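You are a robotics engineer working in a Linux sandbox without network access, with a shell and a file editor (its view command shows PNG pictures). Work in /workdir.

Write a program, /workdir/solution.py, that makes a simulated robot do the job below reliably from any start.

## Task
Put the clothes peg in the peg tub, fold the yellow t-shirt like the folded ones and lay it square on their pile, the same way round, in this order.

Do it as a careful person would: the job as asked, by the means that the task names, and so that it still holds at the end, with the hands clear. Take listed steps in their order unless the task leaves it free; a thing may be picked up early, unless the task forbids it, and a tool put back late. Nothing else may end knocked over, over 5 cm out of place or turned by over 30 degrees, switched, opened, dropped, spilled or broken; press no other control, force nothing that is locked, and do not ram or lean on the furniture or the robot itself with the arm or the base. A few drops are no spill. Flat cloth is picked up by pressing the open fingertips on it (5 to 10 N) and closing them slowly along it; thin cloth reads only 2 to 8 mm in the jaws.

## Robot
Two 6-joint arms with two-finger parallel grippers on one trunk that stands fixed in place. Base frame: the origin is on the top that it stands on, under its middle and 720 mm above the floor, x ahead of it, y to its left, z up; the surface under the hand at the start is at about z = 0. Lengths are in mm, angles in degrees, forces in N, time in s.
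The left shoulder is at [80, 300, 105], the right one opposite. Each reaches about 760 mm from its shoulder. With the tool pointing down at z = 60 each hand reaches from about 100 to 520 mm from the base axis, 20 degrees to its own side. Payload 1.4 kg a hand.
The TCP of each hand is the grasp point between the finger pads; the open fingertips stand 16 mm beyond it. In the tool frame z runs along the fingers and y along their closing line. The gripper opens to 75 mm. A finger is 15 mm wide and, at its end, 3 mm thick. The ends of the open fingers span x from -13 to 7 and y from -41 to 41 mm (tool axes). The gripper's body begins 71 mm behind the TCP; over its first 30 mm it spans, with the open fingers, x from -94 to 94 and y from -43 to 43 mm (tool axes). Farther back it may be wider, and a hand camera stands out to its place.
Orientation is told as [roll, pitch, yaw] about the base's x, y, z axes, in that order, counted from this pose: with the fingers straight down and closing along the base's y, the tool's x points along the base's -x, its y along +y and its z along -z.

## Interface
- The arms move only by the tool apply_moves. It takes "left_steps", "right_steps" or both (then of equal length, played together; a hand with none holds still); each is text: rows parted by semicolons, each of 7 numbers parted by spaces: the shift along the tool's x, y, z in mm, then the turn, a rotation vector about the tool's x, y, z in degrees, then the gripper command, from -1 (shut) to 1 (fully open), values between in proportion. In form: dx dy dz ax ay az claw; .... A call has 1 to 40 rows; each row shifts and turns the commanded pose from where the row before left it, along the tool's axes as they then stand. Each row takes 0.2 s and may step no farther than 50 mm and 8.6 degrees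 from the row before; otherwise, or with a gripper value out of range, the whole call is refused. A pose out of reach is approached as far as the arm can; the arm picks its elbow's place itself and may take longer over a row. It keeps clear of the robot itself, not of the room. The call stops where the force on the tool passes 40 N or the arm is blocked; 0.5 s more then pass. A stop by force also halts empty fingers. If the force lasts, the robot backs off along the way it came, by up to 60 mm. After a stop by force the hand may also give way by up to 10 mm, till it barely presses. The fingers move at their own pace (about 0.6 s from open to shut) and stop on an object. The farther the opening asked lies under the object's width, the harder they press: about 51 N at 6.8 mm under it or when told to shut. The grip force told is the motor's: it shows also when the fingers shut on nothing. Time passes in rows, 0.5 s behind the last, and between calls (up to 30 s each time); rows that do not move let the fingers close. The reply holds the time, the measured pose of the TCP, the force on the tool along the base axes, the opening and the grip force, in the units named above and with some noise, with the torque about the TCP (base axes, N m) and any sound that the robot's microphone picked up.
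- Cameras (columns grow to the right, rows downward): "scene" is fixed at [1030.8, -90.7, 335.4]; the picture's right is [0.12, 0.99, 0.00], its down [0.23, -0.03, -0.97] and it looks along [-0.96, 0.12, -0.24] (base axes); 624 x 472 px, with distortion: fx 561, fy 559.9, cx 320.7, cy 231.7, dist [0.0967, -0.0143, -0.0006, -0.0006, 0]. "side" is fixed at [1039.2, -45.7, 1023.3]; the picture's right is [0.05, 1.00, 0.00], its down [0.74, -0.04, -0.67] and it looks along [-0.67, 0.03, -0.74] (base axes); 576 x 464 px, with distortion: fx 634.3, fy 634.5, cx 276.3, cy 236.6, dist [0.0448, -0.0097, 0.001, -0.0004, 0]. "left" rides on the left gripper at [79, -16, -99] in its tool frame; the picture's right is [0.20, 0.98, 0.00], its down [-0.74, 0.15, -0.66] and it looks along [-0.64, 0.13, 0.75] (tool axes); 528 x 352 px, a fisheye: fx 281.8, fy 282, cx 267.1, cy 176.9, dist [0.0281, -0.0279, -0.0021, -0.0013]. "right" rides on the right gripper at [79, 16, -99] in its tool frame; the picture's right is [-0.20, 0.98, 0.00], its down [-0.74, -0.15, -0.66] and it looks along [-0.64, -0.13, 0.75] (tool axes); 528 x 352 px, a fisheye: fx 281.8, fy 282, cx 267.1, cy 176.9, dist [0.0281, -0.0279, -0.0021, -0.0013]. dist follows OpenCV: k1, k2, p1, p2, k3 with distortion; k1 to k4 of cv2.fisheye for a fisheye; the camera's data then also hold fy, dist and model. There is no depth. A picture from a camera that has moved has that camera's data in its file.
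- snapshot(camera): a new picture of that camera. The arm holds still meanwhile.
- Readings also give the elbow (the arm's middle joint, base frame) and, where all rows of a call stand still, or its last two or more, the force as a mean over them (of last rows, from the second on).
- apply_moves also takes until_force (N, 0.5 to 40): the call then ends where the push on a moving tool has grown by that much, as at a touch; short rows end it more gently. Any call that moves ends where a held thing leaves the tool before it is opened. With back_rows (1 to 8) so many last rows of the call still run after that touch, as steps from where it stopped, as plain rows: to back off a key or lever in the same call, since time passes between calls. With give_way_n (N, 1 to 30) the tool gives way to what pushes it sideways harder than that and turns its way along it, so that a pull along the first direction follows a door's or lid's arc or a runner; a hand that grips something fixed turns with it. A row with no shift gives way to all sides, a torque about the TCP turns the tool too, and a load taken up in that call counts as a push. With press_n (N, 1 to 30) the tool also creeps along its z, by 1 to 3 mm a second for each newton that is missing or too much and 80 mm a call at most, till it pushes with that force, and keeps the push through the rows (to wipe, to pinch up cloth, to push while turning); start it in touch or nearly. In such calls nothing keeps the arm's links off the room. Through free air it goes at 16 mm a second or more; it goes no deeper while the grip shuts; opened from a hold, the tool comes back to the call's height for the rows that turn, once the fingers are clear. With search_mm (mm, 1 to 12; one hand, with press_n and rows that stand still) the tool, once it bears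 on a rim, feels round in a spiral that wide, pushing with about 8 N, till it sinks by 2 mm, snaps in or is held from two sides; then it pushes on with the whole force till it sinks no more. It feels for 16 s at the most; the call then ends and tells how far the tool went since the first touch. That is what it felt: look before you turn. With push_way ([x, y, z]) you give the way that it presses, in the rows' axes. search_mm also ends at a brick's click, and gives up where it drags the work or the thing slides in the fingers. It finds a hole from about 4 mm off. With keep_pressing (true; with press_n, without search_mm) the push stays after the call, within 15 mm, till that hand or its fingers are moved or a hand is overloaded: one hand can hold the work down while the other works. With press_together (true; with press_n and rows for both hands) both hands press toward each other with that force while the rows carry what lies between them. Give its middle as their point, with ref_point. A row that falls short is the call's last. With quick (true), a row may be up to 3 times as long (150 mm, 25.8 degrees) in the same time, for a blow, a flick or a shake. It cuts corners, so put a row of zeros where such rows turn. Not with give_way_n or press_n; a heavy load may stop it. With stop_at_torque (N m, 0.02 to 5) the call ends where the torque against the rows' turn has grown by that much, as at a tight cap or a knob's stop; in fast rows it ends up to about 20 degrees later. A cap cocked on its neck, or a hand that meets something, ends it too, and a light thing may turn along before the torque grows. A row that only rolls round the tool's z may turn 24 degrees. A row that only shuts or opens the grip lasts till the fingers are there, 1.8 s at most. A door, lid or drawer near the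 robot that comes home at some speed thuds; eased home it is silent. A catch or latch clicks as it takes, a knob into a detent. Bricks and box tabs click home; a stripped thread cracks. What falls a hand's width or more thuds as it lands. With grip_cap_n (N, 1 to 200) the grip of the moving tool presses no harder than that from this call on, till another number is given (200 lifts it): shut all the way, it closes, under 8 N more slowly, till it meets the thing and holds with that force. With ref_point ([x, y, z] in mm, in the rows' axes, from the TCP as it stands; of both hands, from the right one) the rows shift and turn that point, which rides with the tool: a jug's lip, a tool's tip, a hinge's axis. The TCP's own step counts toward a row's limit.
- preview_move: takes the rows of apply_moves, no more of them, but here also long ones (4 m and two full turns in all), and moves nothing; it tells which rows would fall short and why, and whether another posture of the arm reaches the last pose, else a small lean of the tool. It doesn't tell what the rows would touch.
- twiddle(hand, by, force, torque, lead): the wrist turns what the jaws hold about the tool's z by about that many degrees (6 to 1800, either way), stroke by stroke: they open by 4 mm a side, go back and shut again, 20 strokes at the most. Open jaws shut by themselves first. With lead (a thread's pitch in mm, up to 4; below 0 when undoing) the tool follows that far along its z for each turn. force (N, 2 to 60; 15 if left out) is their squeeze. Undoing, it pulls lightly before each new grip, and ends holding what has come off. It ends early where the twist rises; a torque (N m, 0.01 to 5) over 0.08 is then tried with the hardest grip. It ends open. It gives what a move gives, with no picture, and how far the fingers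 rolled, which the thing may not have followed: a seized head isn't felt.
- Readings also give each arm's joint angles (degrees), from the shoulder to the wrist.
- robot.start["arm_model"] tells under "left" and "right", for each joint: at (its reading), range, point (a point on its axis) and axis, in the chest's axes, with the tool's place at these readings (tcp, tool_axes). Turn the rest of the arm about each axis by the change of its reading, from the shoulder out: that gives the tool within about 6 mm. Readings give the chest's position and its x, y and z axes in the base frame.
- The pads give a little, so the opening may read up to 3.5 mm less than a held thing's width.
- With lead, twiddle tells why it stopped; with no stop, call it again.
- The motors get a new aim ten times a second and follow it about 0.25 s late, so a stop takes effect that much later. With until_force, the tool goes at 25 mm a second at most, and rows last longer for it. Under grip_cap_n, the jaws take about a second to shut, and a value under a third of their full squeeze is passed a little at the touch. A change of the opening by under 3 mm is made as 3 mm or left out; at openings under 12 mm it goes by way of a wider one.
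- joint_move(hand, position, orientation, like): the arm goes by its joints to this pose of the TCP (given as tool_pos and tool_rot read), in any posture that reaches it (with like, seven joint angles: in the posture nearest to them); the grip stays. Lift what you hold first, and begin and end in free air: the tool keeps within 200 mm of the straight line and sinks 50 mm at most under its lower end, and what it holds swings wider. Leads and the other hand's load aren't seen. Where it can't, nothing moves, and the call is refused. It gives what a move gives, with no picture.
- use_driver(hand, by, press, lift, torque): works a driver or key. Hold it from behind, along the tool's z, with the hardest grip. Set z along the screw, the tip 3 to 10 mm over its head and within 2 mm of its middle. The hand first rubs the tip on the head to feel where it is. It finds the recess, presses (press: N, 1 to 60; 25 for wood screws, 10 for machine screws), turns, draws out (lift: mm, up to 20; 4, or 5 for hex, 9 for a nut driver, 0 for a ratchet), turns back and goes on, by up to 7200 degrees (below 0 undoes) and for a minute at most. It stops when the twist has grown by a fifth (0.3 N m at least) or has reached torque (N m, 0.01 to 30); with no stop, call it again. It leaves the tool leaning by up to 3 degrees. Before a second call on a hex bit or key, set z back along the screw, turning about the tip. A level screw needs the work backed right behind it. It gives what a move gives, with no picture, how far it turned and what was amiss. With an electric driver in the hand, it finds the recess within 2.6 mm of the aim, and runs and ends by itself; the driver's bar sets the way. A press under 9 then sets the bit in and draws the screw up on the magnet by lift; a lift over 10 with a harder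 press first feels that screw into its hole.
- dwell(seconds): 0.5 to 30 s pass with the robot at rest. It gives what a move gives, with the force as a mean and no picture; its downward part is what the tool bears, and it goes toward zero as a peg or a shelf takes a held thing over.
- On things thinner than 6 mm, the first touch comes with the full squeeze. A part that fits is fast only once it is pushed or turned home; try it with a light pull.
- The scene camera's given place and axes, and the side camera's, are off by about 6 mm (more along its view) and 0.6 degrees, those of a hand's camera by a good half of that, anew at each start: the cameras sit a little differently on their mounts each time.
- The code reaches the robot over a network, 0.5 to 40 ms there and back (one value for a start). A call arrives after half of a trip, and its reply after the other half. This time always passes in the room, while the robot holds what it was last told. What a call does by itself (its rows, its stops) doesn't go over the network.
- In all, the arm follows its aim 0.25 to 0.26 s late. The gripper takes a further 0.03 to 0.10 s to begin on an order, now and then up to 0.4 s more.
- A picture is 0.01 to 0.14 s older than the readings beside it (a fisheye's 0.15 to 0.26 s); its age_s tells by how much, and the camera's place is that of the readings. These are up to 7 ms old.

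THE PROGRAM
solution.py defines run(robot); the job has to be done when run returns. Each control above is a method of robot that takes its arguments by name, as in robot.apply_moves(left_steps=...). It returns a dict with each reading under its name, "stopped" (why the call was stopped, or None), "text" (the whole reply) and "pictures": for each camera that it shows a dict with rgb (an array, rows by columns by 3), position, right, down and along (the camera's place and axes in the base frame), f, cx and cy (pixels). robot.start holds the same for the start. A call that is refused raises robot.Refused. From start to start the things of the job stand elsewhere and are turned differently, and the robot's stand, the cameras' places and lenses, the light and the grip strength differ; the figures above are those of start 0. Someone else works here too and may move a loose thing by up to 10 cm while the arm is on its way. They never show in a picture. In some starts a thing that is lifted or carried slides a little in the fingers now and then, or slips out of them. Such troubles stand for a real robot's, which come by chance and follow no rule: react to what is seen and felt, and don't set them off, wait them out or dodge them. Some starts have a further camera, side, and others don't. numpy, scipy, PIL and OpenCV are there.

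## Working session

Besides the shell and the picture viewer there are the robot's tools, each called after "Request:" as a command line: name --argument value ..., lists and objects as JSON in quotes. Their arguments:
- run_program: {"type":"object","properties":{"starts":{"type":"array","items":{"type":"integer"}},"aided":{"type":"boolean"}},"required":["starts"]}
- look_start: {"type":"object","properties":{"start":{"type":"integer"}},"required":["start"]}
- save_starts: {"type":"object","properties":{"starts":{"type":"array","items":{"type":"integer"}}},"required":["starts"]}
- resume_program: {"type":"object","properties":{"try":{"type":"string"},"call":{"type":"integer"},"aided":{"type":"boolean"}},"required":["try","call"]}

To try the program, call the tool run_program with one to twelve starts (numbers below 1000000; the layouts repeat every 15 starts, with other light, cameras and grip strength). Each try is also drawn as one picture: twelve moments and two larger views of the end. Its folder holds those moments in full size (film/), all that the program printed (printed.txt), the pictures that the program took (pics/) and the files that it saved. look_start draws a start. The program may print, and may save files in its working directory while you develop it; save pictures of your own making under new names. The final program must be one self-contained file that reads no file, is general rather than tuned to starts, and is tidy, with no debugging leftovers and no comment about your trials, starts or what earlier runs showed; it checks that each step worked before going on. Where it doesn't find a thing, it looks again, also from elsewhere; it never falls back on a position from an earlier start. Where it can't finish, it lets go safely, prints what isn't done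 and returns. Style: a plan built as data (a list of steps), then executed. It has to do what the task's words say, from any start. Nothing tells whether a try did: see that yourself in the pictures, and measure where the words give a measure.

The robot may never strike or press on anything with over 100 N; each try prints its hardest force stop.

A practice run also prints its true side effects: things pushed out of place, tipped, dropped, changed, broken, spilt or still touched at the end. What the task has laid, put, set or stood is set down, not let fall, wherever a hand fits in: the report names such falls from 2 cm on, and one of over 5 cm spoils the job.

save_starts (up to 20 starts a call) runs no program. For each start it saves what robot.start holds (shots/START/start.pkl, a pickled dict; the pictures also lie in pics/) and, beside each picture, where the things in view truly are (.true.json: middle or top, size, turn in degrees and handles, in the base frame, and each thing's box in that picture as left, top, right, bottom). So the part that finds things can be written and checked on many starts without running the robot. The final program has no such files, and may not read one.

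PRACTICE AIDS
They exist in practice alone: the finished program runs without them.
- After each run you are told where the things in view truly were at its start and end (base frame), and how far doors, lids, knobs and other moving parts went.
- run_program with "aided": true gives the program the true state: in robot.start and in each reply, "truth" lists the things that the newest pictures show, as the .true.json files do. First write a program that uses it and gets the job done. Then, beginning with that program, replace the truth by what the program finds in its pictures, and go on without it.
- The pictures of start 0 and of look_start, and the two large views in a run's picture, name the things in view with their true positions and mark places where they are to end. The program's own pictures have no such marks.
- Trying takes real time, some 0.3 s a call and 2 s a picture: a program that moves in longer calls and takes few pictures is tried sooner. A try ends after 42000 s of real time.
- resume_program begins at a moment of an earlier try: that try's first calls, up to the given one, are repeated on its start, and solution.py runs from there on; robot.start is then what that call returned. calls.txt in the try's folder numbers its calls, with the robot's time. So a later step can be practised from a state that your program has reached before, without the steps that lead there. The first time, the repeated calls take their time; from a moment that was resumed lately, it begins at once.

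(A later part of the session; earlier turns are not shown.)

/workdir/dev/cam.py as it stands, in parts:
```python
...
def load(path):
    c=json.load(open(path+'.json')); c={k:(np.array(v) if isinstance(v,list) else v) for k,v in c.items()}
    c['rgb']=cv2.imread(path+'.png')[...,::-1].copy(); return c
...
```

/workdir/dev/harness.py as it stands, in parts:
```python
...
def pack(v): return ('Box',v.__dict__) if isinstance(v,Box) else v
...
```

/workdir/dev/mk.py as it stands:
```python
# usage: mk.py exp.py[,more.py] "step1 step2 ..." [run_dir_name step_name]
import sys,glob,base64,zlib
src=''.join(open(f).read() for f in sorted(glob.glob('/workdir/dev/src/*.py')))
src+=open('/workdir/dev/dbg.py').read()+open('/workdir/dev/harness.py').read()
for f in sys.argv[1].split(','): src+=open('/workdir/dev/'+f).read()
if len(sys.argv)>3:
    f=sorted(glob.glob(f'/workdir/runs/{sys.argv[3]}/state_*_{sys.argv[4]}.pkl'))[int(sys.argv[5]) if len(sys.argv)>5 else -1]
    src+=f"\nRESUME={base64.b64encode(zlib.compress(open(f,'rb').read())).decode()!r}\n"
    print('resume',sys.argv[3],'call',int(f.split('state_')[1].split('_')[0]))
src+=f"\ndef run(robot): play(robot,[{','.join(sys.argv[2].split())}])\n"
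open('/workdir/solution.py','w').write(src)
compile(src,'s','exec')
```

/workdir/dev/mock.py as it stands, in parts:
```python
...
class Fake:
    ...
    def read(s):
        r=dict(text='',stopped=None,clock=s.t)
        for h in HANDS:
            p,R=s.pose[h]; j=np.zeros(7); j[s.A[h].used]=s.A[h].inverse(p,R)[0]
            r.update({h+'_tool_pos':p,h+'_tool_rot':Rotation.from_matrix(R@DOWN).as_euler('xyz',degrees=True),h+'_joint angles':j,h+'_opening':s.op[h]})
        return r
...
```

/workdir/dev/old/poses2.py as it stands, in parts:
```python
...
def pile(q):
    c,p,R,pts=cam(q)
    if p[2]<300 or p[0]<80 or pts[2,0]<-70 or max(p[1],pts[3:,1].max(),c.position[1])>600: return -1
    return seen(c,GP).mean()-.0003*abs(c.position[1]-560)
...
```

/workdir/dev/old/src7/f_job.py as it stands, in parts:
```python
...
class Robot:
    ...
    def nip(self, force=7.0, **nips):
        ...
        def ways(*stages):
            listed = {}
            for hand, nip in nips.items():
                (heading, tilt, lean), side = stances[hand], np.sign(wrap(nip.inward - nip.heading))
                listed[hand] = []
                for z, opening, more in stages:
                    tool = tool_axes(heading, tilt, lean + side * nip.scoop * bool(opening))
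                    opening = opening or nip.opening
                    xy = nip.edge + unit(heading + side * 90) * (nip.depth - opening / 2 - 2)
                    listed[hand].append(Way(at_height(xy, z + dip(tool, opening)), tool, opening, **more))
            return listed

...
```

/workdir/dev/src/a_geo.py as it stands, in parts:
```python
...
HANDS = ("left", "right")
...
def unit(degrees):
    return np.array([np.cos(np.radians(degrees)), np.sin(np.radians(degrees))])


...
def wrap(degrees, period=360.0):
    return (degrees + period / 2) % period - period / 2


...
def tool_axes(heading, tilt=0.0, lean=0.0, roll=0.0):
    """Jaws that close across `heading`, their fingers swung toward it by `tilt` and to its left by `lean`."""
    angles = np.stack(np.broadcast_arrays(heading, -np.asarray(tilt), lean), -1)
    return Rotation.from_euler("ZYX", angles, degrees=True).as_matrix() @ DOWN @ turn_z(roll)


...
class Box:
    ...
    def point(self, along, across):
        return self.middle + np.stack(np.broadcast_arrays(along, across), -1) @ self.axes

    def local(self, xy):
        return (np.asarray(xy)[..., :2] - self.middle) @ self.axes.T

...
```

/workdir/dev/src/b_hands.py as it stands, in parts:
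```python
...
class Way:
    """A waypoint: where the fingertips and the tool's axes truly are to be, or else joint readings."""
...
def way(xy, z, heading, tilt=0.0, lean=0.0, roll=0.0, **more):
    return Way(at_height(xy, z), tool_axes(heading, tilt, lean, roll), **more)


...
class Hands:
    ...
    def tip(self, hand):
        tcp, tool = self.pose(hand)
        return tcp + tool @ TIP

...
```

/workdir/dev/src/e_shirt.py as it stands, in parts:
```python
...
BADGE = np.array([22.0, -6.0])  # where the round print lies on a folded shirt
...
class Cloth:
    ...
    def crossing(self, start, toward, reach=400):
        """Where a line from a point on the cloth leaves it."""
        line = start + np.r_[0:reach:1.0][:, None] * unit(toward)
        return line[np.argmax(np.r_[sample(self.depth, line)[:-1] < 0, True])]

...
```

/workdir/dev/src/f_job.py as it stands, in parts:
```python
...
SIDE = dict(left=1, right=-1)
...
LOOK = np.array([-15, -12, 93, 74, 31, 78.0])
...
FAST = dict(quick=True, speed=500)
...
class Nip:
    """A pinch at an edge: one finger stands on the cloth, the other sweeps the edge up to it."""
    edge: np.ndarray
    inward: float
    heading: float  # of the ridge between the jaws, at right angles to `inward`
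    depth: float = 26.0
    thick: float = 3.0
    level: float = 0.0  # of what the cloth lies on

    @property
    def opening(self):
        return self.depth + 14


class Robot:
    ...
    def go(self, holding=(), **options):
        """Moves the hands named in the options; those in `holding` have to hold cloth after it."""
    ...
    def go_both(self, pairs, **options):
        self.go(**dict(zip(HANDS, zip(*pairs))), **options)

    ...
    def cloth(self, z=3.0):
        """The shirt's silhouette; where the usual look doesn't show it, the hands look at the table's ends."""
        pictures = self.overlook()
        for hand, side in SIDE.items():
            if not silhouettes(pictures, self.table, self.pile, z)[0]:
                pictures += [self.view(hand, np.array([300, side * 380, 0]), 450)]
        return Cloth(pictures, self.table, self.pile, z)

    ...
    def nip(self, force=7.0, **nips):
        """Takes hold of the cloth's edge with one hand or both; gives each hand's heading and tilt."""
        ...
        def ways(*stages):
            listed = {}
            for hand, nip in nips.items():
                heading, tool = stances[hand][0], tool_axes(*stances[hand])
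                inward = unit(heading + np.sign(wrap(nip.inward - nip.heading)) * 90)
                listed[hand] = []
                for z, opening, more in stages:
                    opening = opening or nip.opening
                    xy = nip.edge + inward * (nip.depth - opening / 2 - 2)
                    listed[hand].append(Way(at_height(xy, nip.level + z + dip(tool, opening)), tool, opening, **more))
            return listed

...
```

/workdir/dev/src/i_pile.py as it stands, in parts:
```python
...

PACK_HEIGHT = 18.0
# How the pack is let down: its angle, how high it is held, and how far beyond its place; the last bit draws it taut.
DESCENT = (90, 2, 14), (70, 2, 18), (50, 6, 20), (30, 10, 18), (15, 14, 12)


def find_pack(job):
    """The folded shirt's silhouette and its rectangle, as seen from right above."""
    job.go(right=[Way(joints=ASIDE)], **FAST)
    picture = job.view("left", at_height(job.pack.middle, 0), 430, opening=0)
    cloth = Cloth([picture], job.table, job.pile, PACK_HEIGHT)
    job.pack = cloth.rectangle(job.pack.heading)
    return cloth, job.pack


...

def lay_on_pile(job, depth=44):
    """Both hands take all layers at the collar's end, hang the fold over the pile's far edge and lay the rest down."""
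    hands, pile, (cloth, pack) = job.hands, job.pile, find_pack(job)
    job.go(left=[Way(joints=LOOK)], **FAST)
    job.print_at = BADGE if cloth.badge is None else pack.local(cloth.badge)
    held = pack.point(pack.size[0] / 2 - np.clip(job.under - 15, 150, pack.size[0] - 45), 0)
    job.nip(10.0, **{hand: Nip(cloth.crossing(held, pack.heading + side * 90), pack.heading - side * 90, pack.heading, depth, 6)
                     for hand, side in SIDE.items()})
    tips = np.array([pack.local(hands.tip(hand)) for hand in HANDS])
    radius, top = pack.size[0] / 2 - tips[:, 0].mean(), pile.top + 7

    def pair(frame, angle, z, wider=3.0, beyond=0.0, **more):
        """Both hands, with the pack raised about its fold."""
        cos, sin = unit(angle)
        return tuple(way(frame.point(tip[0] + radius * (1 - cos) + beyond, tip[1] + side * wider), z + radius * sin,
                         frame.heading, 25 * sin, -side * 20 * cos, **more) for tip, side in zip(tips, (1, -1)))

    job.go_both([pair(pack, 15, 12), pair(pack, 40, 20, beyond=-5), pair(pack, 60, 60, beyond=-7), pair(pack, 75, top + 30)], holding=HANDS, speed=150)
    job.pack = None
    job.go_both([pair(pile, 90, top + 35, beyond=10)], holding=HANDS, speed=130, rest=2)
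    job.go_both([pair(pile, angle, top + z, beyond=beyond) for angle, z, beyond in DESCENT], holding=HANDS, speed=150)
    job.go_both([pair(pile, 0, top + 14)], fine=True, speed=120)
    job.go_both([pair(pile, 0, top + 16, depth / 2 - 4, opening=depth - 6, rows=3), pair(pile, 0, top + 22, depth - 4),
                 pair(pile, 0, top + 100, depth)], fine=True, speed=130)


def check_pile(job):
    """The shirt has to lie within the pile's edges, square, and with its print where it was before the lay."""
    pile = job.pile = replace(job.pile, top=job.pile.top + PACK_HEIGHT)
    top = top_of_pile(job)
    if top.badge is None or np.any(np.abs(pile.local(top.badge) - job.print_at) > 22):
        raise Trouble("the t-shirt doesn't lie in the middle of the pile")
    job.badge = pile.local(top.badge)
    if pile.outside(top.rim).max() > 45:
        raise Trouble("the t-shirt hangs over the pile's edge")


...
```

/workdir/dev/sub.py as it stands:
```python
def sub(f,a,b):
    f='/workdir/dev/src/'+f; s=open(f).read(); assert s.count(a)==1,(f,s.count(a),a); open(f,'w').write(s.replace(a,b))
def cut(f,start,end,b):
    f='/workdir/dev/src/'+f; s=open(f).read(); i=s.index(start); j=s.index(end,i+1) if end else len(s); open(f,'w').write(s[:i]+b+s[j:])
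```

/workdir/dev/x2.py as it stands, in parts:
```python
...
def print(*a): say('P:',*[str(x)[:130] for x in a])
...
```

```bash
cd /workdir; cat dev/src/d_vision.py | sed -n 1,110p; cat dev/lastv.py; cat dev/sub.py; grep -n "def tool_axes" -A14 dev/src/a_geo.py; grep -n "def dip" -A6 dev/src/*.py
```

```text
# ---------------------------------------------------------------- seeing the table

CELL = 2.0
CORNER = np.array([-80.0, -760.0])
GRID = np.stack(np.meshgrid(np.arange(370), np.arange(830), indexing="ij"), -1) * CELL + CORNER
PEG_HEIGHT, TUB_HEIGHT = 17.0, 50.0


def to_cells(xy):
    return (np.asarray(xy) - CORNER) / CELL


def sample(grid_values, xy):
    cells = np.moveaxis(to_cells(xy), -1, 0)
    return ndimage.map_coordinates(np.float32(grid_values), cells.reshape(2, -1), order=1, mode="nearest").reshape(cells.shape[1:])


def channels(rgb):
    return np.moveaxis(cv2.GaussianBlur(np.float32(rgb), (0, 0), 0.7), -1, 0)


def yellowness(rgb):
    red, green, blue = channels(rgb)
    return (np.minimum(red, green) - blue) / (np.maximum(red, green) + blue + 20)


def redness(rgb):
    red, green, blue = channels(rgb)
    return (red - green - np.maximum(green - blue, 0)) / (red + green + 20)


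def greenness(rgb):
    red, green, blue = channels(rgb)
    return (green - np.maximum(red, blue)) / (green + np.maximum(red, blue) + 20)


def blueness(rgb):
    red, _, blue = channels(rgb)
    return (blue - red) / (blue + red + 20)


def table_coloured(rgb):
    return (blueness(rgb) > 0.14) & (greenness(rgb) < 0.02)


YELLOW, RED, GREEN = (yellowness, 0.13), (redness, 0.04), (greenness, 0.07)


def from_above(picture, values, z=0.0, steepest=0.5, grid=GRID):
    """A picture's values laid on a level, and where that level is in view."""
    points = np.dstack([grid, np.broadcast_to(z, grid.shape[:2])])
    pixels = np.float32(picture.project(points))
    seen = cv2.remap(np.float32(picture.free), pixels, None, cv2.INTER_LINEAR) > 0.99
    seen &= picture.position[2] - z > steepest * np.linalg.norm(points - picture.position, axis=-1)
    return cv2.remap(np.float32(values), pixels, None, cv2.INTER_LINEAR), seen


def filled(corners):
    cells = np.int32(np.round(8 * to_cells(corners)[:, ::-1]))
    return cv2.fillPoly(np.zeros(GRID.shape[:2], np.uint8), [cells], 1, shift=3) > 0


def hidden_by(box, eye):
    """The part of the table that a box covers, as seen from a place."""
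    foot = box.corners(8)
    corners = np.r_[foot, eye[:2] + (foot - eye[:2]) * eye[2] / max(eye[2] - box.top, 20)]
    return filled(cv2.convexHull(np.float32(corners))[:, 0])


def coloured(pictures, colour, z, beside=None):
    """Where a colour lies on a level: some picture shows it and none the bare table. Also where the table is bare."""
    measure, limit = colour
    shown, bare = np.zeros((2, *GRID.shape[:2]), bool)
    for picture in pictures:
        values, seen = from_above(picture, np.dstack([measure(picture.rgb), table_coloured(picture.rgb)]), z)
        if beside:
            seen &= ~hidden_by(beside, picture.position)
        shown |= seen & (values[..., 0] > limit)
        bare |= seen & (values[..., 0] <= limit) & (ndimage.maximum_filter(values[..., 1], 7) > 0.5)
    return shown & ~bare, bare


def disc(radius):
    width = 2 * int(radius / CELL) + 1
    return cv2.getStructuringElement(cv2.MORPH_ELLIPSE, (width, width))


def patches(mask, least):
    """The mask's connected parts of at least this area, holes filled, largest first."""
    labels, count = ndimage.label(ndimage.binary_fill_holes(mask))
    areas = np.bincount(labels.ravel(), minlength=count + 1)[1:] * CELL ** 2
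    return [labels == index + 1 for index in np.argsort(-areas) if areas[index] >= least]


def find_table(pictures):
    """The rectangle that holds the most blue and yellow, and the least of anything else."""
    votes = np.zeros(GRID.shape[:2])
    paler = np.interp(GRID[..., 1], [400, 600], [0.063, 0.125])  # the wall on the left throws light on the table
    for picture in pictures:
        values, seen = from_above(picture, np.dstack([blueness(picture.rgb), yellowness(picture.rgb)]))
        near = seen & (np.abs(GRID - [260, 0]) < [140, 330]).all(-1) & (values[..., 0] > 0.1)
        if near.sum() > 1000:
            blue = np.clip((values[..., 0] - np.median(values[near, 0]) + paler) / 0.03, -1, 1)
            votes += seen * np.where(values[..., 1] > YELLOW[1], 0.7, blue)
    points, votes = GRID[GRID[..., 0] > 150], np.clip(votes, -1, 1)[GRID[..., 0] > 150]

    def reach(values, weights):
        order = np.argsort(values)
# lastv.py RUN... : pack on the table (first look), pack on the pile (last look), fixed camera's pictures
exec(open('/workdir/dev/off.py').read())
import re
rows=[]
for r in sys.argv[1:]:
    d=glob.glob(f'/workdir/runs/{r}*')[0]; P=load(os.path.basename(d)); L=open(d+'/log.txt').read().split('\n'); ims=[]
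    for i,l in enumerate(L):
        if l.startswith(('pack ','ONPILE')):
            call=int(re.match(r'\[(\d+)',L[i-1])[1]); p=min(P,key=lambda p:abs(p.call-call-1)); on=l[0]=='O'
            s=p.truth['folded yellow t-shirt2'] if on else p.truth['yellow t-shirt']; m=s['centre']; X=[m[0]-170,m[0]+170,m[1]-170,m[1]+170]
            im=ortho([p],*X,res=1.25,z=80 if on else 18)[:270,:270].copy()
            if on: draw(im,Box(np.array(m[:2]),s['yaw']-90,np.array([244,215.])).corners(),X[0],X[2],1.25,(0,0,255))
            cv2.putText(im,r,(5,18),0,.5,(255,255,255),1); ims.append(im)
    if os.environ.get('SIDE'):
        for f in sorted(glob.glob(d+'/pics/*_side.png') or glob.glob(d+'/pics/*_scene.png'))[-int(os.environ['SIDE']):]:
            im=cv2.imread(f); h,w=im.shape[:2]; ims.append(cv2.resize(im[int(h*.12):int(h*.12)+330,w-370:w-40],(270,270)))
    rows+=ims
while len(rows)%5: rows.append(rows[0]*0)
cv2.imwrite('/workdir/view/a.png',np.vstack([np.hstack(rows[i:i+5]) for i in range(0,len(rows),5)]))
def sub(f,a,b):
    f='/workdir/dev/src/'+f; s=open(f).read(); assert s.count(a)==1,(f,s.count(a),a); open(f,'w').write(s.replace(a,b))
def cut(f,start,end,b):
    f='/workdir/dev/src/'+f; s=open(f).read(); i=s.index(start); j=s.index(end,i+1) if end else len(s); open(f,'w').write(s[:i]+b+s[j:])
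62:def tool_axes(heading, tilt=0.0, lean=0.0, roll=0.0):
63-    """Jaws that close across `heading`, their fingers swung toward it by `tilt` and to its left by `lean`."""
64-    angles = np.stack(np.broadcast_arrays(heading, -np.asarray(tilt), lean), -1)
65-    return Rotation.from_euler("ZYX", angles, degrees=True).as_matrix() @ DOWN @ turn_z(roll)
66-
67-
68-def dip(tool, opening):
69-    """How far the lowest corner of the fingertips lies under their middle."""
70-    return 7 * abs(tool[2, 0]) + (opening / 2 + 2) * abs(tool[2, 1])
71-
72-
73-def swung(tool, toward, degrees):
74-    """The tool with its fingers swung toward a bearing."""
75-    return turn(at_height(unit(toward - 90), 0), degrees) @ tool
76-
dev/src/a_geo.py:68:def dip(tool, opening):
dev/src/a_geo.py-69-    """How far the lowest corner of the fingertips lies under their middle."""
dev/src/a_geo.py-70-    return 7 * abs(tool[2, 0]) + (opening / 2 + 2) * abs(tool[2, 1])
dev/src/a_geo.py-71-
dev/src/a_geo.py-72-
dev/src/a_geo.py-73-def swung(tool, toward, degrees):
dev/src/a_geo.py-74-    """The tool with its fingers swung toward a bearing."""
```

```bash
cd /workdir; cat > /tmp/e.py <<'EOF'
exec(open('/workdir/dev/sub.py').read())
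cut('i_pile.py','def lay_on_pile','def check_pile','''def lay_on_pile(job, depth=54):
    """Both hands take all layers at the collar's end, hang the fold over the pile's far edge and lay the rest down."""
    hands, pile, (cloth, pack) = job.hands, job.pile, find_pack(job)
    job.go(left=[Way(joints=LOOK)], **FAST)
    job.print_at = BADGE if cloth.badge is None else pack.local(cloth.badge)
    held = pack.point(pack.size[0] / 2 - np.clip(job.under - 35, 150, pack.size[0] - 50), 0)
    job.nip(10.0, **{hand: Nip(cloth.crossing(held, pack.heading + side * 90), pack.heading - side * 90, pack.heading, depth, 6)
                     for hand, side in SIDE.items()})
    tips = np.array([pack.local(hands.tip(hand)) for hand in HANDS])
    radius, top = pack.size[0] / 2 - tips[:, 0].mean(), pile.top + 7

    def pair(frame, angle, z, wider=-2.0, beyond=0.0, **more):
        """Both hands, with the pack raised about its fold."""
        cos, sin = unit(angle)
        return tuple(way(frame.point(tip[0] + radius * (1 - cos) + beyond, tip[1] + side * wider), z + radius * sin,
                         frame.heading, 25 * sin, -side * 20 * cos, **more) for tip, side in zip(tips, (1, -1)))

    def release(frame, z):
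        job.go_both([pair(frame, 0, z + 14, 2)], fine=True, speed=120)
        job.go_both([pair(frame, 0, z + 16, depth / 2 - 4, opening=depth - 6, rows=3), pair(frame, 0, z + 22, depth - 4),
                     pair(frame, 0, z + 100, depth)], fine=True, speed=130)

    job.go_both([pair(pack, 15, 12), pair(pack, 40, 20, beyond=-5), pair(pack, 60, 60, beyond=-7), pair(pack, 75, top + 30)], holding=HANDS, speed=150)
    job.pack = None
    job.go_both([pair(pile, 90, top + 35, beyond=10)], holding=HANDS, speed=130, rest=2)
    job.go_both([pair(pile, angle, top + z, beyond=beyond) for angle, z, beyond in DESCENT], holding=HANDS, speed=150)
    release(pile, top)


''')
EOF
python3 /tmp/e.py; python3 dev/mk.py x2.py "lay_on_pile checked" 063_start174 bring_pile
```

```text
resume 063_start174 call 170
```

Request:
resume_program --try "063_start174" --call 170 --aided true

```text
start 174: the program ran to its end; ended at 256 s after 16 calls; force stops 0; side effects: st pile was pushed out of place; picture: runs/064_start174/film.png
truly, at the start (base frame, mm): clothes peg middle [426.0, -77.0, 9.0], turned 175.0 degrees; tub top [290.0, -122.0, 4.0], turned 69.0 degrees; yellow t-shirt middle [203.0, 168.0, 26.0], its own corners (two of the hem, then the upper outer ends) [[249.0, 207.0, 6.0], [238.0, 154.0, 2.0], [184.0, 197.0, 1.0], [248.0, 29.0, 7.0]], the middle of its top edge [176.0, 120.0, 2.0], 20% lying open; peg tub middle [290.0, -122.0, 25.0], turned 69.0 degrees; price sign middle [363.0, -535.0, 48.0], turned 90.0 degrees; coin plate middle [415.0, -535.0, 38.0], turned 90.0 degrees; parts block middle [383.0, -535.0, 24.0], turned 90.0 degrees; chute plate middle [475.0, -535.0, 35.0], turned 90.0 degrees; centre rod middle [310.0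, -535.0, 70.0], turned 90.0 degrees; dosing wheel middle [213.0, -535.0, 21.0], turned 90.0 degrees; folded yellow t-shirt middle [295.0, 644.0, 31.0], turned 75.0 degrees; folded yellow t-shirt middle [301.0, 643.0, 52.0], turned 73.0 degrees; folded yellow t-shirt middle [302.0, 647.0, 10.0], turned 72.0 degrees; coin box middle [392.0, -661.0, 51.0], turned 105.0 degrees; domed lid middle [248.0, -665.0, 24.0], turned 90.0 degrees
truly, at the end (base frame, mm): clothes peg middle [481.0, -299.0, 13.0], turned -90.0 degrees; tub top [481.0, -297.0, 4.0], turned 90.0 degrees; yellow t-shirt middle [279.0, -14.0, 14.0], its own corners (two of the hem, then the upper outer ends) [[177.0, -66.0, 4.0], [223.0, 35.0, 8.0], [256.0, -29.0, 25.0], [278.0, -25.0, 12.0]], the middle of its top edge [171.0, 20.0, 5.0], 28% lying open; folded yellow t-shirt middle [287.0, 261.0, 52.0], turned 80.0 degrees; folded yellow t-shirt middle [286.0, 279.0, 31.0], turned 81.0 degrees; folded yellow t-shirt middle [291.0, 279.0, 10.0], turned 78.0 degrees; peg tub middle [481.0, -297.0, 25.0], turned 90.0 degrees; dosing wheel middle [213.0, -535.0, 21.0], turned 90.0 degrees; centre rod middle [310.0, -535.0, 70.0], turned 90.0 degrees
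```

```bash
cd /workdir; cut -c1-330 runs/064_start174/log.txt; SIDE=5 python3 dev/lastv.py 064
```

```text
== lay_on_pile
[171 175s 236+0.7] find_pack |r [270,-476,378] h-44 t57 lv4 F[1,0,-1] op22.4
[172 176s 238+1.5] view |l [262,-89,287] h-186 t37 lv18 F[1,-8,8] op0.0 T [[178,-80,4],[224,32,9],[258,-35,27],[280,-31,12],[167,2,5]]
[174 178s 241+2.8] lay_on_pile |l [339,187,329] h95 t63 lv-37 F[1,0,2] op0.0
   in pile [[-64,-393,11],[154,-379,24],[137,-160,16],[-92,-202,2],[-73,-276,5]] tips [[65,-64],[111,-728]]
[176 180s 242+1.8] nip |l [224,78,78]e[0,-1,0] h-6 t5 lv-5 F[-3,6,-2] op67.9 |r [204,-103,82]e[0,3,4] h-6 t6 lv5 F[-3,-2,0] op68.4
[177 180s 243+0.8] nip |l [224,78,42]e[0,-1,1] h-6 t5 lv-5 F[2,0,3] op67.9 |r [204,-103,45]e[0,3,4] h-6 t5 lv5 F[1,0,3] op68.4
[178 183s 244+0.7] nip |l [224,79,19]e[0,0,0] h-6 t5 lv-5 F[3,-2,1] op67.9 |r [205,-106,17]e[1,0,-1] h-6 t5 lv5 F[0,1,3] op68.4
[179 204s 246+2.0] nip stopped in row 7 (left hand): the arm was blocked (arm near the other arm); the commanded pose is now the measured one |l [222,54,5]e[2,7,6] h-6 t6 lv-6 F[-3,4,1] op6.8 |r [211,-73,9]e[3,1,11] h-6 t8 lv8 F[0,-1,3] op6.8
[180 216s 247+1.4] nip |l [222,80,34]e[-2,1,-4] h-6 t4 lv-4 F[-2,0,-3] op67.6 |r [201,-109,30]e[-4,-3,-8] h-6 t4 lv4 F[-1,-3,-2] op67.6
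[181 219s 248+0.7] nip |l [225,79,23]e[1,0,4] h-6 t5 lv-5 F[-2,0,2] op67.6 |r [206,-106,21]e[2,0,3] h-6 t5 lv5 F[4,3,1] op67.6
[182 239s 250+2.0] nip stopped in row 7 (left hand): the arm was blocked (arm near the other arm); the commanded pose is now the measured one |l [221,58,6]e[1,11,5] h-6 t5 lv-5 F[1,-2,3] op8.1 |r [207,-81,7]e[0,-7,5] h-6 t6 lv6 F[1,2,3] op4.7
[183 251s 251+1.3] nip |l [223,78,32]e[-1,-1,-6] h-6 t5 lv-5 F[0,-1,-2] op67.6 |r [202,-106,33]e[-2,0,-5] h-6 t5 lv5 F[-1,2,-5] op67.6
[184 256s 252+0.9] nip |l [224,80,21]e[0,1,3] h-6 t5 lv-5 F[-1,0,0] op67.6 |r [205,-106,20]e[1,0,2] h-6 t5 lv5 F[-4,-4,-1] op67.6
[185 276s 254+1.9] nip stopped in row 7 (left hand): the arm was blocked (arm near the other arm); the commanded pose is now the measured one |l [221,61,7]e[1,13,2] h-6 t5 lv-5 F[1,-2,2] op7.8 |r [209,-86,8]e[1,-12,4] h-6 t5 lv5 F[3,3,4] op4.4
[186 288s 256+1.3] nip |l [222,79,31]e[-2,0,-7] h-6 t5 lv-4 F[-1,-1,-1] op67.6 |r [202,-107,32]e[-3,-1,-7] h-6 t4 lv4 F[2,2,-3] op67.6
FAILED :
  File "solution.py", line 1948, in play
    say('==',f.__name__); f(job); save_state(job,f.__name__)
                          ~^^^^^
  File "solution.py", line 1774, in lay_on_pile
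    job.nip(10.0, **{hand: Nip(cloth.crossing(held, pack.heading + side * 90), pack.heading - side * 90, pack.heading, depth, 6)
    ~~~~~~~^^^^^^^^^^^^^^^^^^^^^^^^^^^^^^^^^^^^^^^^^^^^^^^^^^^^^^^^^^^^^^^^^^^^^^^^^^^^^^^^^^^^^^^^^^^^^^^^^^^^^^^^^^^^^^^^^^^^^
                     for hand, side in SIDE.items()})
                     ^^^^^^^^^^^^^^^^^^^^^^^^^^^^^^^^
  File "solution.py", line 1059, in nip
    raise Trouble(f"the {min(nips)} hand caught no cloth")
<run_path>.Trouble: the left hand caught no cloth
```

```bash
cd /workdir; cat > /tmp/e.py <<'EOF'
exec(open('/workdir/dev/sub.py').read())
sub('f_job.py','''    level: float = 0.0  # of what the cloth lies on
''','''    level: float = 0.0  # of what the cloth lies on
    swing: float = 0.0  # how much farther the hand leans out as it shuts, to leave room for the other one
''')
sub('f_job.py','''                heading, tool = stances[hand][0], tool_axes(*stances[hand])
                inward = unit(heading + np.sign(wrap(nip.inward - nip.heading)) * 90)
                listed[hand] = []
                for z, opening, more in stages:
                    opening = opening or nip.opening
                    xy = nip.edge + inward * (nip.depth - opening / 2 - 2)
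''','''                (heading, tilt, lean), side = stances[hand], np.sign(wrap(nip.inward - nip.heading))
                listed[hand] = []
                for z, opening, more in stages:
                    tool, opening = tool_axes(heading, tilt, lean + side * nip.swing * bool(opening)), opening or nip.opening
                    xy = nip.edge + unit(heading + side * 90) * (nip.depth - opening / 2 - 2)
''')
sub('i_pile.py','''pack.heading, depth, 6)''','''pack.heading, depth, 6, swing=12)''')
EOF
python3 /tmp/e.py; python3 dev/mk.py x2.py "lay_on_pile checked" 063_start174 bring_pile
```

```text
resume 063_start174 call 170
```

Request:
resume_program --try "063_start174" --call 170 --aided true

```text
start 174: the program ran to its end; ended at 263 s after 20 calls; force stops 0; side effects: st pile was pushed out of place; picture: runs/065_start174/film.png
truly, at the start (base frame, mm): clothes peg middle [426.0, -77.0, 9.0], turned 175.0 degrees; tub top [290.0, -122.0, 4.0], turned 69.0 degrees; yellow t-shirt middle [203.0, 168.0, 26.0], its own corners (two of the hem, then the upper outer ends) [[249.0, 207.0, 6.0], [238.0, 154.0, 2.0], [184.0, 197.0, 1.0], [248.0, 29.0, 7.0]], the middle of its top edge [176.0, 120.0, 2.0], 20% lying open; peg tub middle [290.0, -122.0, 25.0], turned 69.0 degrees; price sign middle [363.0, -535.0, 48.0], turned 90.0 degrees; coin plate middle [415.0, -535.0, 38.0], turned 90.0 degrees; parts block middle [383.0, -535.0, 24.0], turned 90.0 degrees; chute plate middle [475.0, -535.0, 35.0], turned 90.0 degrees; centre rod middle [310.0, -535.0, 70.0], turned 90.0 degrees; dosing wheel middle [213.0, -535.0, 21.0], turned 90.0 degrees; folded yellow t-shirt middle [295.0, 644.0, 31.0], turned 75.0 degrees; folded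 yellow t-shirt middle [301.0, 643.0, 52.0], turned 73.0 degrees; folded yellow t-shirt middle [302.0, 647.0, 10.0], turned 72.0 degrees; coin box middle [392.0, -661.0, 51.0], turned 105.0 degrees; domed lid middle [248.0, -665.0, 24.0], turned 90.0 degrees
truly, at the end (base frame, mm): clothes peg middle [481.0, -299.0, 13.0], turned -90.0 degrees; tub top [481.0, -297.0, 4.0], turned 90.0 degrees; yellow t-shirt middle [283.0, 264.0, 80.0], its own corners (two of the hem, then the upper outer ends) [[183.0, 203.0, 66.0], [240.0, 316.0, 72.0], [298.0, 269.0, 67.0], [286.0, 267.0, 74.0]], the middle of its top edge [177.0, 286.0, 67.0], 26% lying open; folded yellow t-shirt middle [287.0, 261.0, 52.0], turned 80.0 degrees; folded yellow t-shirt middle [286.0, 279.0, 31.0], turned 81.0 degrees; folded yellow t-shirt middle [291.0, 279.0, 10.0], turned 78.0 degrees; centre rod middle [310.0, -535.0, 70.0], turned 90.0 degrees; price sign middle [363.0, -535.0, 48.0], turned 90.0 degrees; dosing wheel middle [213.0, -535.0, 21.0], turned 90.0 degrees; coin plate middle [415.0, -535.0, 38.0], turned 90.0 degrees; parts block middle [383.0, -535.0, 24.0], turned 90.0 degrees; chute plate middle [475.0, -535.0, 35.0], turned 90.0 degrees; domed lid middle [248.0, -665.0, 24.0], turned 90.0 degrees; coin box middle [392.0, -661.0, 51.0], turned 105.0 degrees
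```

```bash
cd /workdir; cut -c1-300 runs/065_start174/log.txt | tail -n +7; SIDE=5 python3 dev/lastv.py 065
```

```text
[177 8s 243+0.7] nip |l [225,79,42]e[1,0,1] h-6 t5 lv-5 F[2,-4,3] op67.9 |r [204,-104,44]e[0,2,3] h-6 t5 lv5 F[0,0,1] op68.4
[178 13s 244+0.7] nip |l [224,80,19]e[0,0,1] h-6 t5 lv-5 F[1,0,3] op67.9 |r [205,-107,17]e[0,-1,-1] h-6 t5 lv5 F[-5,-3,-2] op68.4
[179 43s 246+2.0] nip |l [220,50,1]e[0,2,1] h-6 t17 lv-17 F[-1,3,10] op7.3 |r [209,-75,2]e[1,-1,3] h-6 t17 lv17 F[-1,-4,12] op7.8
[180 102s 249+3.2] lay_on_pile |l [345,31,256]e[-3,-4,0] h-9 t30 lv-9 F[4,-5,8] op7.0 |r [337,-84,257]e[0,3,1] h-4 t28 lv8 F[-3,-2,-4] op7.3
   in pile [[46,-206,226],[75,-355,255],[206,-372,194],[186,-157,210],[75,-265,207]] tips [[97,-217],[109,-331]]
[182 150s 252+3.2] lay_on_pile |l [419,293,267]e[-1,-2,-1] h-11 t29 lv0 F[0,0,0] op7.0 |r [397,173,265]e[-1,-3,-3] h-4 t55 lv37 F[4,8,7] op7.3
   in pile [[76,-77,262],[195,-116,183],[219,100,223],[70,67,250],[99,4,219]] tips [[125,55],[123,-68]]
[184 198s 255+2.6] lay_on_pile |l [258,327,120]e[0,-2,2] h-14 t20 lv-19 F[-2,-2,1] op7.0 |r [239,210,119]e[4,1,1] h-9 t21 lv20 F[2,6,4] op7.3
   in pile [[-75,-86,124],[76,-110,66],[81,113,73],[-99,71,121],[-87,7,88]] tips [[-40,60],[-38,-59]]
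[186 223s 256+1.3] release |l [242,337,74]e[1,1,1] h-12 t20 lv-20 F[1,-1,1] op7.0 |r [216,211,75]e[-1,2,2] h-12 t20 lv20 F[-4,-11,-4] op7.0
[187 253s 259+2.6] release |l [252,388,156]e[0,1,-3] h-15 t16 lv-8 F[1,0,0] op47.8 |r [203,156,158]e[-3,-2,-1] h-12 t20 lv20 F[-5,-10,-6] op47.8
== checked
[188 254s 261+1.9] top_of_pile |r [267,-474,378] h-45 t57 lv4 F[1,0,4] op47.8
[189 256s 263+2.1] view |l [303,187,309] h-162 t37 lv19 F[0,-1,0] op0.0 T [[183,203,66],[240,316,72],[298,269,67],[286,267,74],[177,286,67]]
ONPILE rim [-123,-113] [110,121] out 16 rect [-4,2] 1 [219,223] badge [7,3] was [20,3] |true [[-95,-117],[80,-110],[83,113],[-119,83]] neck [-113,6] top 116.0 slab [-2,2] 2
```

View /workdir/view/a.png

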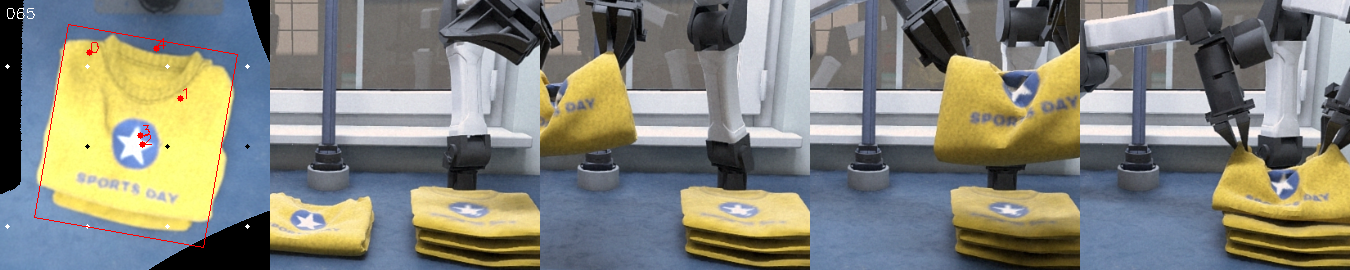

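```bash
cd /workdir; cat > /tmp/e.py <<'EOF'
exec(open('/workdir/dev/sub.py').read())
cut('i_pile.py','PACK_HEIGHT = 18.0','def find_pack','''PACK_HEIGHT = 18.0


''')
cut('i_pile.py','def lay_on_pile','def check_pile','''def lay_on_pile(job, depth=54):
    """Both hands take all layers at the collar's end, hang the fold over the pile's far edge and draw the shirt on."""
    hands, pile, (cloth, pack) = job.hands, job.pile, find_pack(job)
    job.go(left=[Way(joints=LOOK)], **FAST)
    job.print_at = BADGE if cloth.badge is None else pack.local(cloth.badge)
    held = pack.point(pack.size[0] / 2 - np.clip(job.under - 35, 150, pack.size[0] - 50), 0)
    job.nip(10.0, **{hand: Nip(cloth.crossing(held, pack.heading + side * 90), pack.heading - side * 90, pack.heading, depth, 6, swing=12)
                     for hand, side in SIDE.items()})
    tips = np.array([pack.local(hands.tip(hand)) for hand in HANDS])
    length = pack.size[0] / 2 - tips[:, 0].mean()  # from the hands to the fold

    def pair(frame, ahead, up, wider=-1.0, **more):
        """Both hands over the table or the pile, `ahead` of where they hold the shirt that lies flat there."""
        raised = min(up / length, 1)
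        return tuple(way(frame.point(tip[0] + ahead, tip[1] + side * wider), frame.top + up, frame.heading,
                         25 * raised, -side * (20 - 12 * raised ** 2), **more) for tip, side in zip(tips, (1, -1)))

    aloft = pile.top + length + 40
    job.go_both([pair(pack, 5, 55), pair(pack, 0.2 * length, 0.75 * length), pair(pack, 0.7 * length, aloft)], holding=HANDS, speed=150)
    job.pack = None
    job.go_both([pair(pile, length + 15, length + 40)], holding=HANDS, speed=130, rest=2)
    job.go_both([pair(pile, length + 20, length - 12), pair(pile, 85, 55), pair(pile, 12, 52, 1)], holding=HANDS, speed=130)
    job.go_both([pair(pile, 0, 19, 2)], fine=True, speed=120)
    job.go_both([pair(pile, 0, 22, depth / 2 - 4, opening=depth - 6, rows=3), pair(pile, 0, 28, depth - 4), pair(pile, 0, 105, depth)],
                fine=True, speed=130)


''')
EOF
python3 /tmp/e.py; grep -n "class Box" -A12 dev/src/a_geo.py dev/src/d_vision.py | head -30; python3 dev/mk.py x2.py "lay_on_pile checked" 063_start174 bring_pile
```

```text
dev/src/a_geo.py:79:class Box:
dev/src/a_geo.py-80-    """A rectangle on a level; its first size runs along its heading."""
dev/src/a_geo.py-81-    middle: np.ndarray
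dev/src/a_geo.py-82-    heading: float
dev/src/a_geo.py-83-    size: np.ndarray
dev/src/a_geo.py-84-    top: float = 0.0
dev/src/a_geo.py-85-
dev/src/a_geo.py-86-    @property
dev/src/a_geo.py-87-    def axes(self):
dev/src/a_geo.py-88-        return np.array([unit(self.heading), unit(self.heading + 90)])
dev/src/a_geo.py-89-
dev/src/a_geo.py-90-    def point(self, along, across):
dev/src/a_geo.py-91-        return self.middle + np.stack(np.broadcast_arrays(along, across), -1) @ self.axes
resume 063_start174 call 170
```

Request:
resume_program --try "063_start174" --call 170 --aided true

```text
start 174: the program ran to its end; ended at 262 s after 22 calls; force stops 0; side effects: st pile was pushed out of place; picture: runs/066_start174/film.png
truly, at the start (base frame, mm): clothes peg middle [426.0, -77.0, 9.0], turned 175.0 degrees; tub top [290.0, -122.0, 4.0], turned 69.0 degrees; yellow t-shirt middle [203.0, 168.0, 26.0], its own corners (two of the hem, then the upper outer ends) [[249.0, 207.0, 6.0], [238.0, 154.0, 2.0], [184.0, 197.0, 1.0], [248.0, 29.0, 7.0]], the middle of its top edge [176.0, 120.0, 2.0], 20% lying open; peg tub middle [290.0, -122.0, 25.0], turned 69.0 degrees; price sign middle [363.0, -535.0, 48.0], turned 90.0 degrees; coin plate middle [415.0, -535.0, 38.0], turned 90.0 degrees; parts block middle [383.0, -535.0, 24.0], turned 90.0 degrees; chute plate middle [475.0, -535.0, 35.0], turned 90.0 degrees; centre rod middle [310.0, -535.0, 70.0], turned 90.0 degrees; dosing wheel middle [213.0, -535.0, 21.0], turned 90.0 degrees; folded yellow t-shirt middle [295.0, 644.0, 31.0], turned 75.0 degrees; folded yellow t-shirt middle [301.0, 643.0, 52.0], turned 73.0 degrees; folded yellow t-shirt middle [302.0, 647.0,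 10.0], turned 72.0 degrees; coin box middle [392.0, -661.0, 51.0], turned 105.0 degrees; domed lid middle [248.0, -665.0, 24.0], turned 90.0 degrees
truly, at the end (base frame, mm): clothes peg middle [481.0, -299.0, 13.0], turned -90.0 degrees; tub top [481.0, -297.0, 4.0], turned 90.0 degrees; yellow t-shirt middle [295.0, 262.0, 77.0], its own corners (two of the hem, then the upper outer ends) [[186.0, 206.0, 69.0], [240.0, 317.0, 72.0], [289.0, 257.0, 84.0], [297.0, 258.0, 67.0]], the middle of its top edge [180.0, 288.0, 67.0], 28% lying open; folded yellow t-shirt middle [287.0, 261.0, 52.0], turned 80.0 degrees; folded yellow t-shirt middle [286.0, 279.0, 31.0], turned 81.0 degrees; folded yellow t-shirt middle [291.0, 279.0, 10.0], turned 78.0 degrees; centre rod middle [310.0, -535.0, 70.0], turned 90.0 degrees; price sign middle [363.0, -535.0, 48.0], turned 90.0 degrees; dosing wheel middle [213.0, -535.0, 21.0], turned 90.0 degrees; coin plate middle [415.0, -535.0, 38.0], turned 90.0 degrees; parts block middle [383.0, -535.0, 24.0], turned 90.0 degrees; chute plate middle [475.0, -535.0, 35.0], turned 90.0 degrees; domed lid middle [248.0, -665.0, 24.0], turned 90.0 degrees; coin box middle [392.0, -661.0, 51.0], turned 105.0 degrees
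```

```bash
cd /workdir; cut -c1-300 runs/066_start174/log.txt | tail -n +9; SIDE=4 python3 dev/lastv.py 066
```

```text
[179 31s 246+1.9] nip |l [220,51,0]e[0,3,1] h-6 t16 lv-16 F[-2,5,11] op7.3 |r [208,-74,2]e[1,0,2] h-6 t17 lv17 F[0,-5,14] op7.5
[180 66s 249+3.1] lay_on_pile |l [339,35,265]e[-2,-2,-1] h-10 t30 lv-10 F[-6,5,-11] op7.0 |r [329,-83,266]e[0,3,0] h-2 t30 lv10 F[-3,-1,-6] op7.3
   in pile [[69,-357,264],[199,-372,204],[183,-158,219],[37,-207,249],[67,-265,216]] tips [[91,-213],[101,-332]]
[182 106s 252+3.2] lay_on_pile |l [425,294,265]e[-1,-1,-1] h-15 t31 lv-6 F[-1,-1,-3] op7.0 |r [401,171,262]e[-1,-3,-4] h-1 t53 lv35 F[-2,-2,-2] op7.3
   in pile [[82,-83,261],[210,-115,186],[226,102,223],[76,71,249],[102,5,218]] tips [[130,57],[128,-69]]
[184 146s 255+3.0] lay_on_pile |l [257,333,104]e[4,0,0] h-14 t20 lv-19 F[4,0,2] op7.0 |r [230,209,98]e[2,1,-6] h-9 t20 lv18 F[-1,-4,-2] op7.0
   in pile [[-82,-90,106],[112,-107,88],[107,111,84],[-100,79,103],[-91,12,74]] tips [[-42,66],[-47,-61]]
[186 162s 256+1.0] lay_on_pile |l [241,337,73]e[0,0,2] h-13 t20 lv-19 F[2,1,3] op7.0 |r [218,209,76]e[2,0,5] h-10 t21 lv20 F[4,10,3] op7.0
   in pile [[-92,-93,83],[105,-108,87],[99,113,82],[-115,79,74],[-107,9,67]] tips [[-58,67],[-59,-63]]
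[188 182s 258+2.1] lay_on_pile |l [249,387,153]e[-2,0,-4] h-17 t22 lv-12 F[0,-1,-2] op48.1 |r [203,158,160]e[-3,-1,3] h-8 t21 lv16 F[0,1,0] op47.6
   in pile [[-98,-106,63],[108,-109,85],[102,113,79],[-118,85,62],[-110,8,67]] tips [[-59,118],[-65,-116]]
== checked
[190 184s 260+2.0] top_of_pile |r [266,-475,377] h-45 t57 lv4 F[0,2,-4] op47.6
[191 185s 262+2.2] view |l [303,187,311] h-162 t37 lv19 F[-1,-4,5] op0.0 T [[186,206,69],[240,317,72],[289,257,84],[297,258,67],[180,288,67]]
ONPILE rim [-122,-109] [121,118] out 13 rect [3,4] 1 [226,222] badge [15,7] was [20,3] |true [[-98,-106],[108,-109],[102,113],[-118,85]] neck [-110,8] top 111.0 slab [-2,2] 2
```

View /workdir/view/a.png

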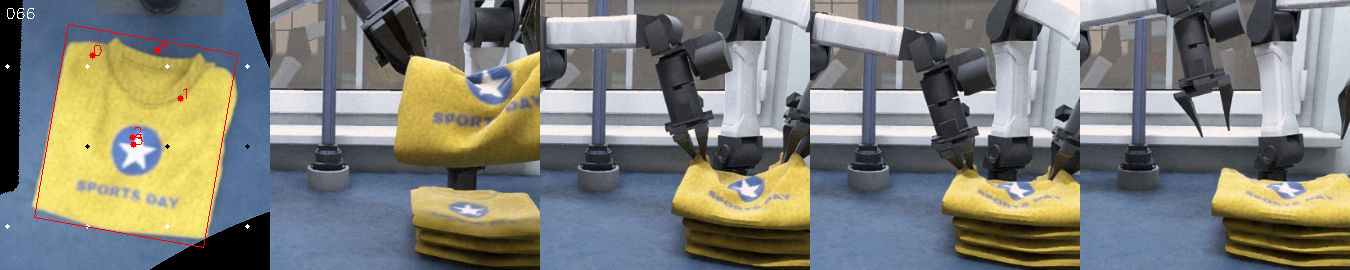

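```bash
cd /workdir; grep -h "^pack " runs/0[56]*/log.txt | cut -c1-220 | tail -20; python3 - <<'EOF'
import pickle
r=pickle.load(open('/workdir/runs/066_start174/rec.pkl','rb'))
for p in r['pics']: print(p['call'],p['truth']['yellow t-shirt'])
EOF
ls runs/066_start174/film runs/066_start174; ls start0 start0/pics
```

```text
pack [277,-24] -8 [222,220] out [-12,11] badge [17,-9] true [222,214] top 46.0
pack [274,24] 6 [223,223] out [-22,12] badge [11,-12] true [221,214] top 44.0
pack [267,9] -7 [233,251] out [-32,18] badge [14,-18] true [221,222] top 50.0
pack [272,30] 5 [225,239] out [-29,11] badge [18,-17] true [209,243] top 49.0
pack [271,-20] -7 [231,240] out [-20,11] badge [30,0] true [227,219] top 53.0
pack [277,16] 0 [233,248] out [-29,8] badge [29,-6] true [238,224] top 43.0
pack [267,18] 5 [235,223] out [-15,12] badge [12,-1] true [218,208] top 47.0
pack [263,-5] -2 [237,213] out [-16,11] badge [12,-3] true [225,203] top 49.0
pack [277,-13] -1 [229,225] out [-10,8] badge [24,10] true [234,228] top 45.0
pack [245,-23] -8 [232,231] out [-22,22] badge [11,-6] true [218,231] top 51.0
pack [226,-29] -8 [227,235] out [-28,37] badge [10,0] true [227,214] top 52.0
pack [277,-19] -7 [227,219] out [-11,12] badge [14,0] true [233,211] top 48.0
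pack [275,7] 3 [225,234] out [-15,9] badge [12,10] true [218,229] top 47.0
pack [270,-16] -7 [229,228] out [-18,15] badge [9,-5] true [213,232] top 42.0
pack [265,-6] -7 [221,229] out [-18,13] badge [15,-7] under 149 own [[-39,-38],[-69,64],[42,43],[8,3]] top 50.0
pack [276,-20] -6 [224,219] out [-15,8] badge [20,3] under 219 own [[-91,-70],[-58,46],[-17,-17],[5,-10]] top 38.0
173 {'name': 'yellow t-shirt', 'centre': [282.0, -19.0, 14.0], 'corners': [[156.0, -115.0, 11.0], [373.0, -139.0, 24.0], [394.0, 80.0, 16.0], [161.0, 78.0, 2.0]], 'top_z': 38.0, 'own_corners': [[178.0, -80.0, 4.0], [224.0, 32.0, 9.0], [258.0, -35.0, 27.0], [280.0, -31.0, 12.0]], 'lies_open': 0.29, 'neck': [167.0, 2.0, 5.0]}
192 {'name': 'yellow t-shirt', 'centre': [295.0, 262.0, 77.0], 'corners': [[172.0, 174.0, 63.0], [374.0, 135.0, 85.0], [407.0, 355.0, 79.0], [186.0, 365.0, 62.0]], 'top_z': 111.0, 'own_corners': [[186.0, 206.0, 69.0], [240.0, 317.0, 72.0], [289.0, 257.0, 84.0], [297.0, 258.0, 67.0]], 'lies_open': 0.28, 'neck': [180.0, 288.0, 67.0]}
runs/066_start174:
calls.txt
film
film.png
log.txt
pics
printed.txt
rec.pkl
solution.py
state_189_lay_on_pile.pkl
state_192_checked.pkl

runs/066_start174/film:
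00_236s.png
01_241s.png
02_241s.png
03_249s.png
04_252s.png
05_252s.png
06_255s.png
07_255s.png
08_256s.png
09_258s.png
10_258s.png
11_262s.png
start0:
pics

start0/pics:
000_left.json
000_left.png
000_right.json
000_right.png
000_scene.json
000_scene.png
000_side.json
000_side.png
```

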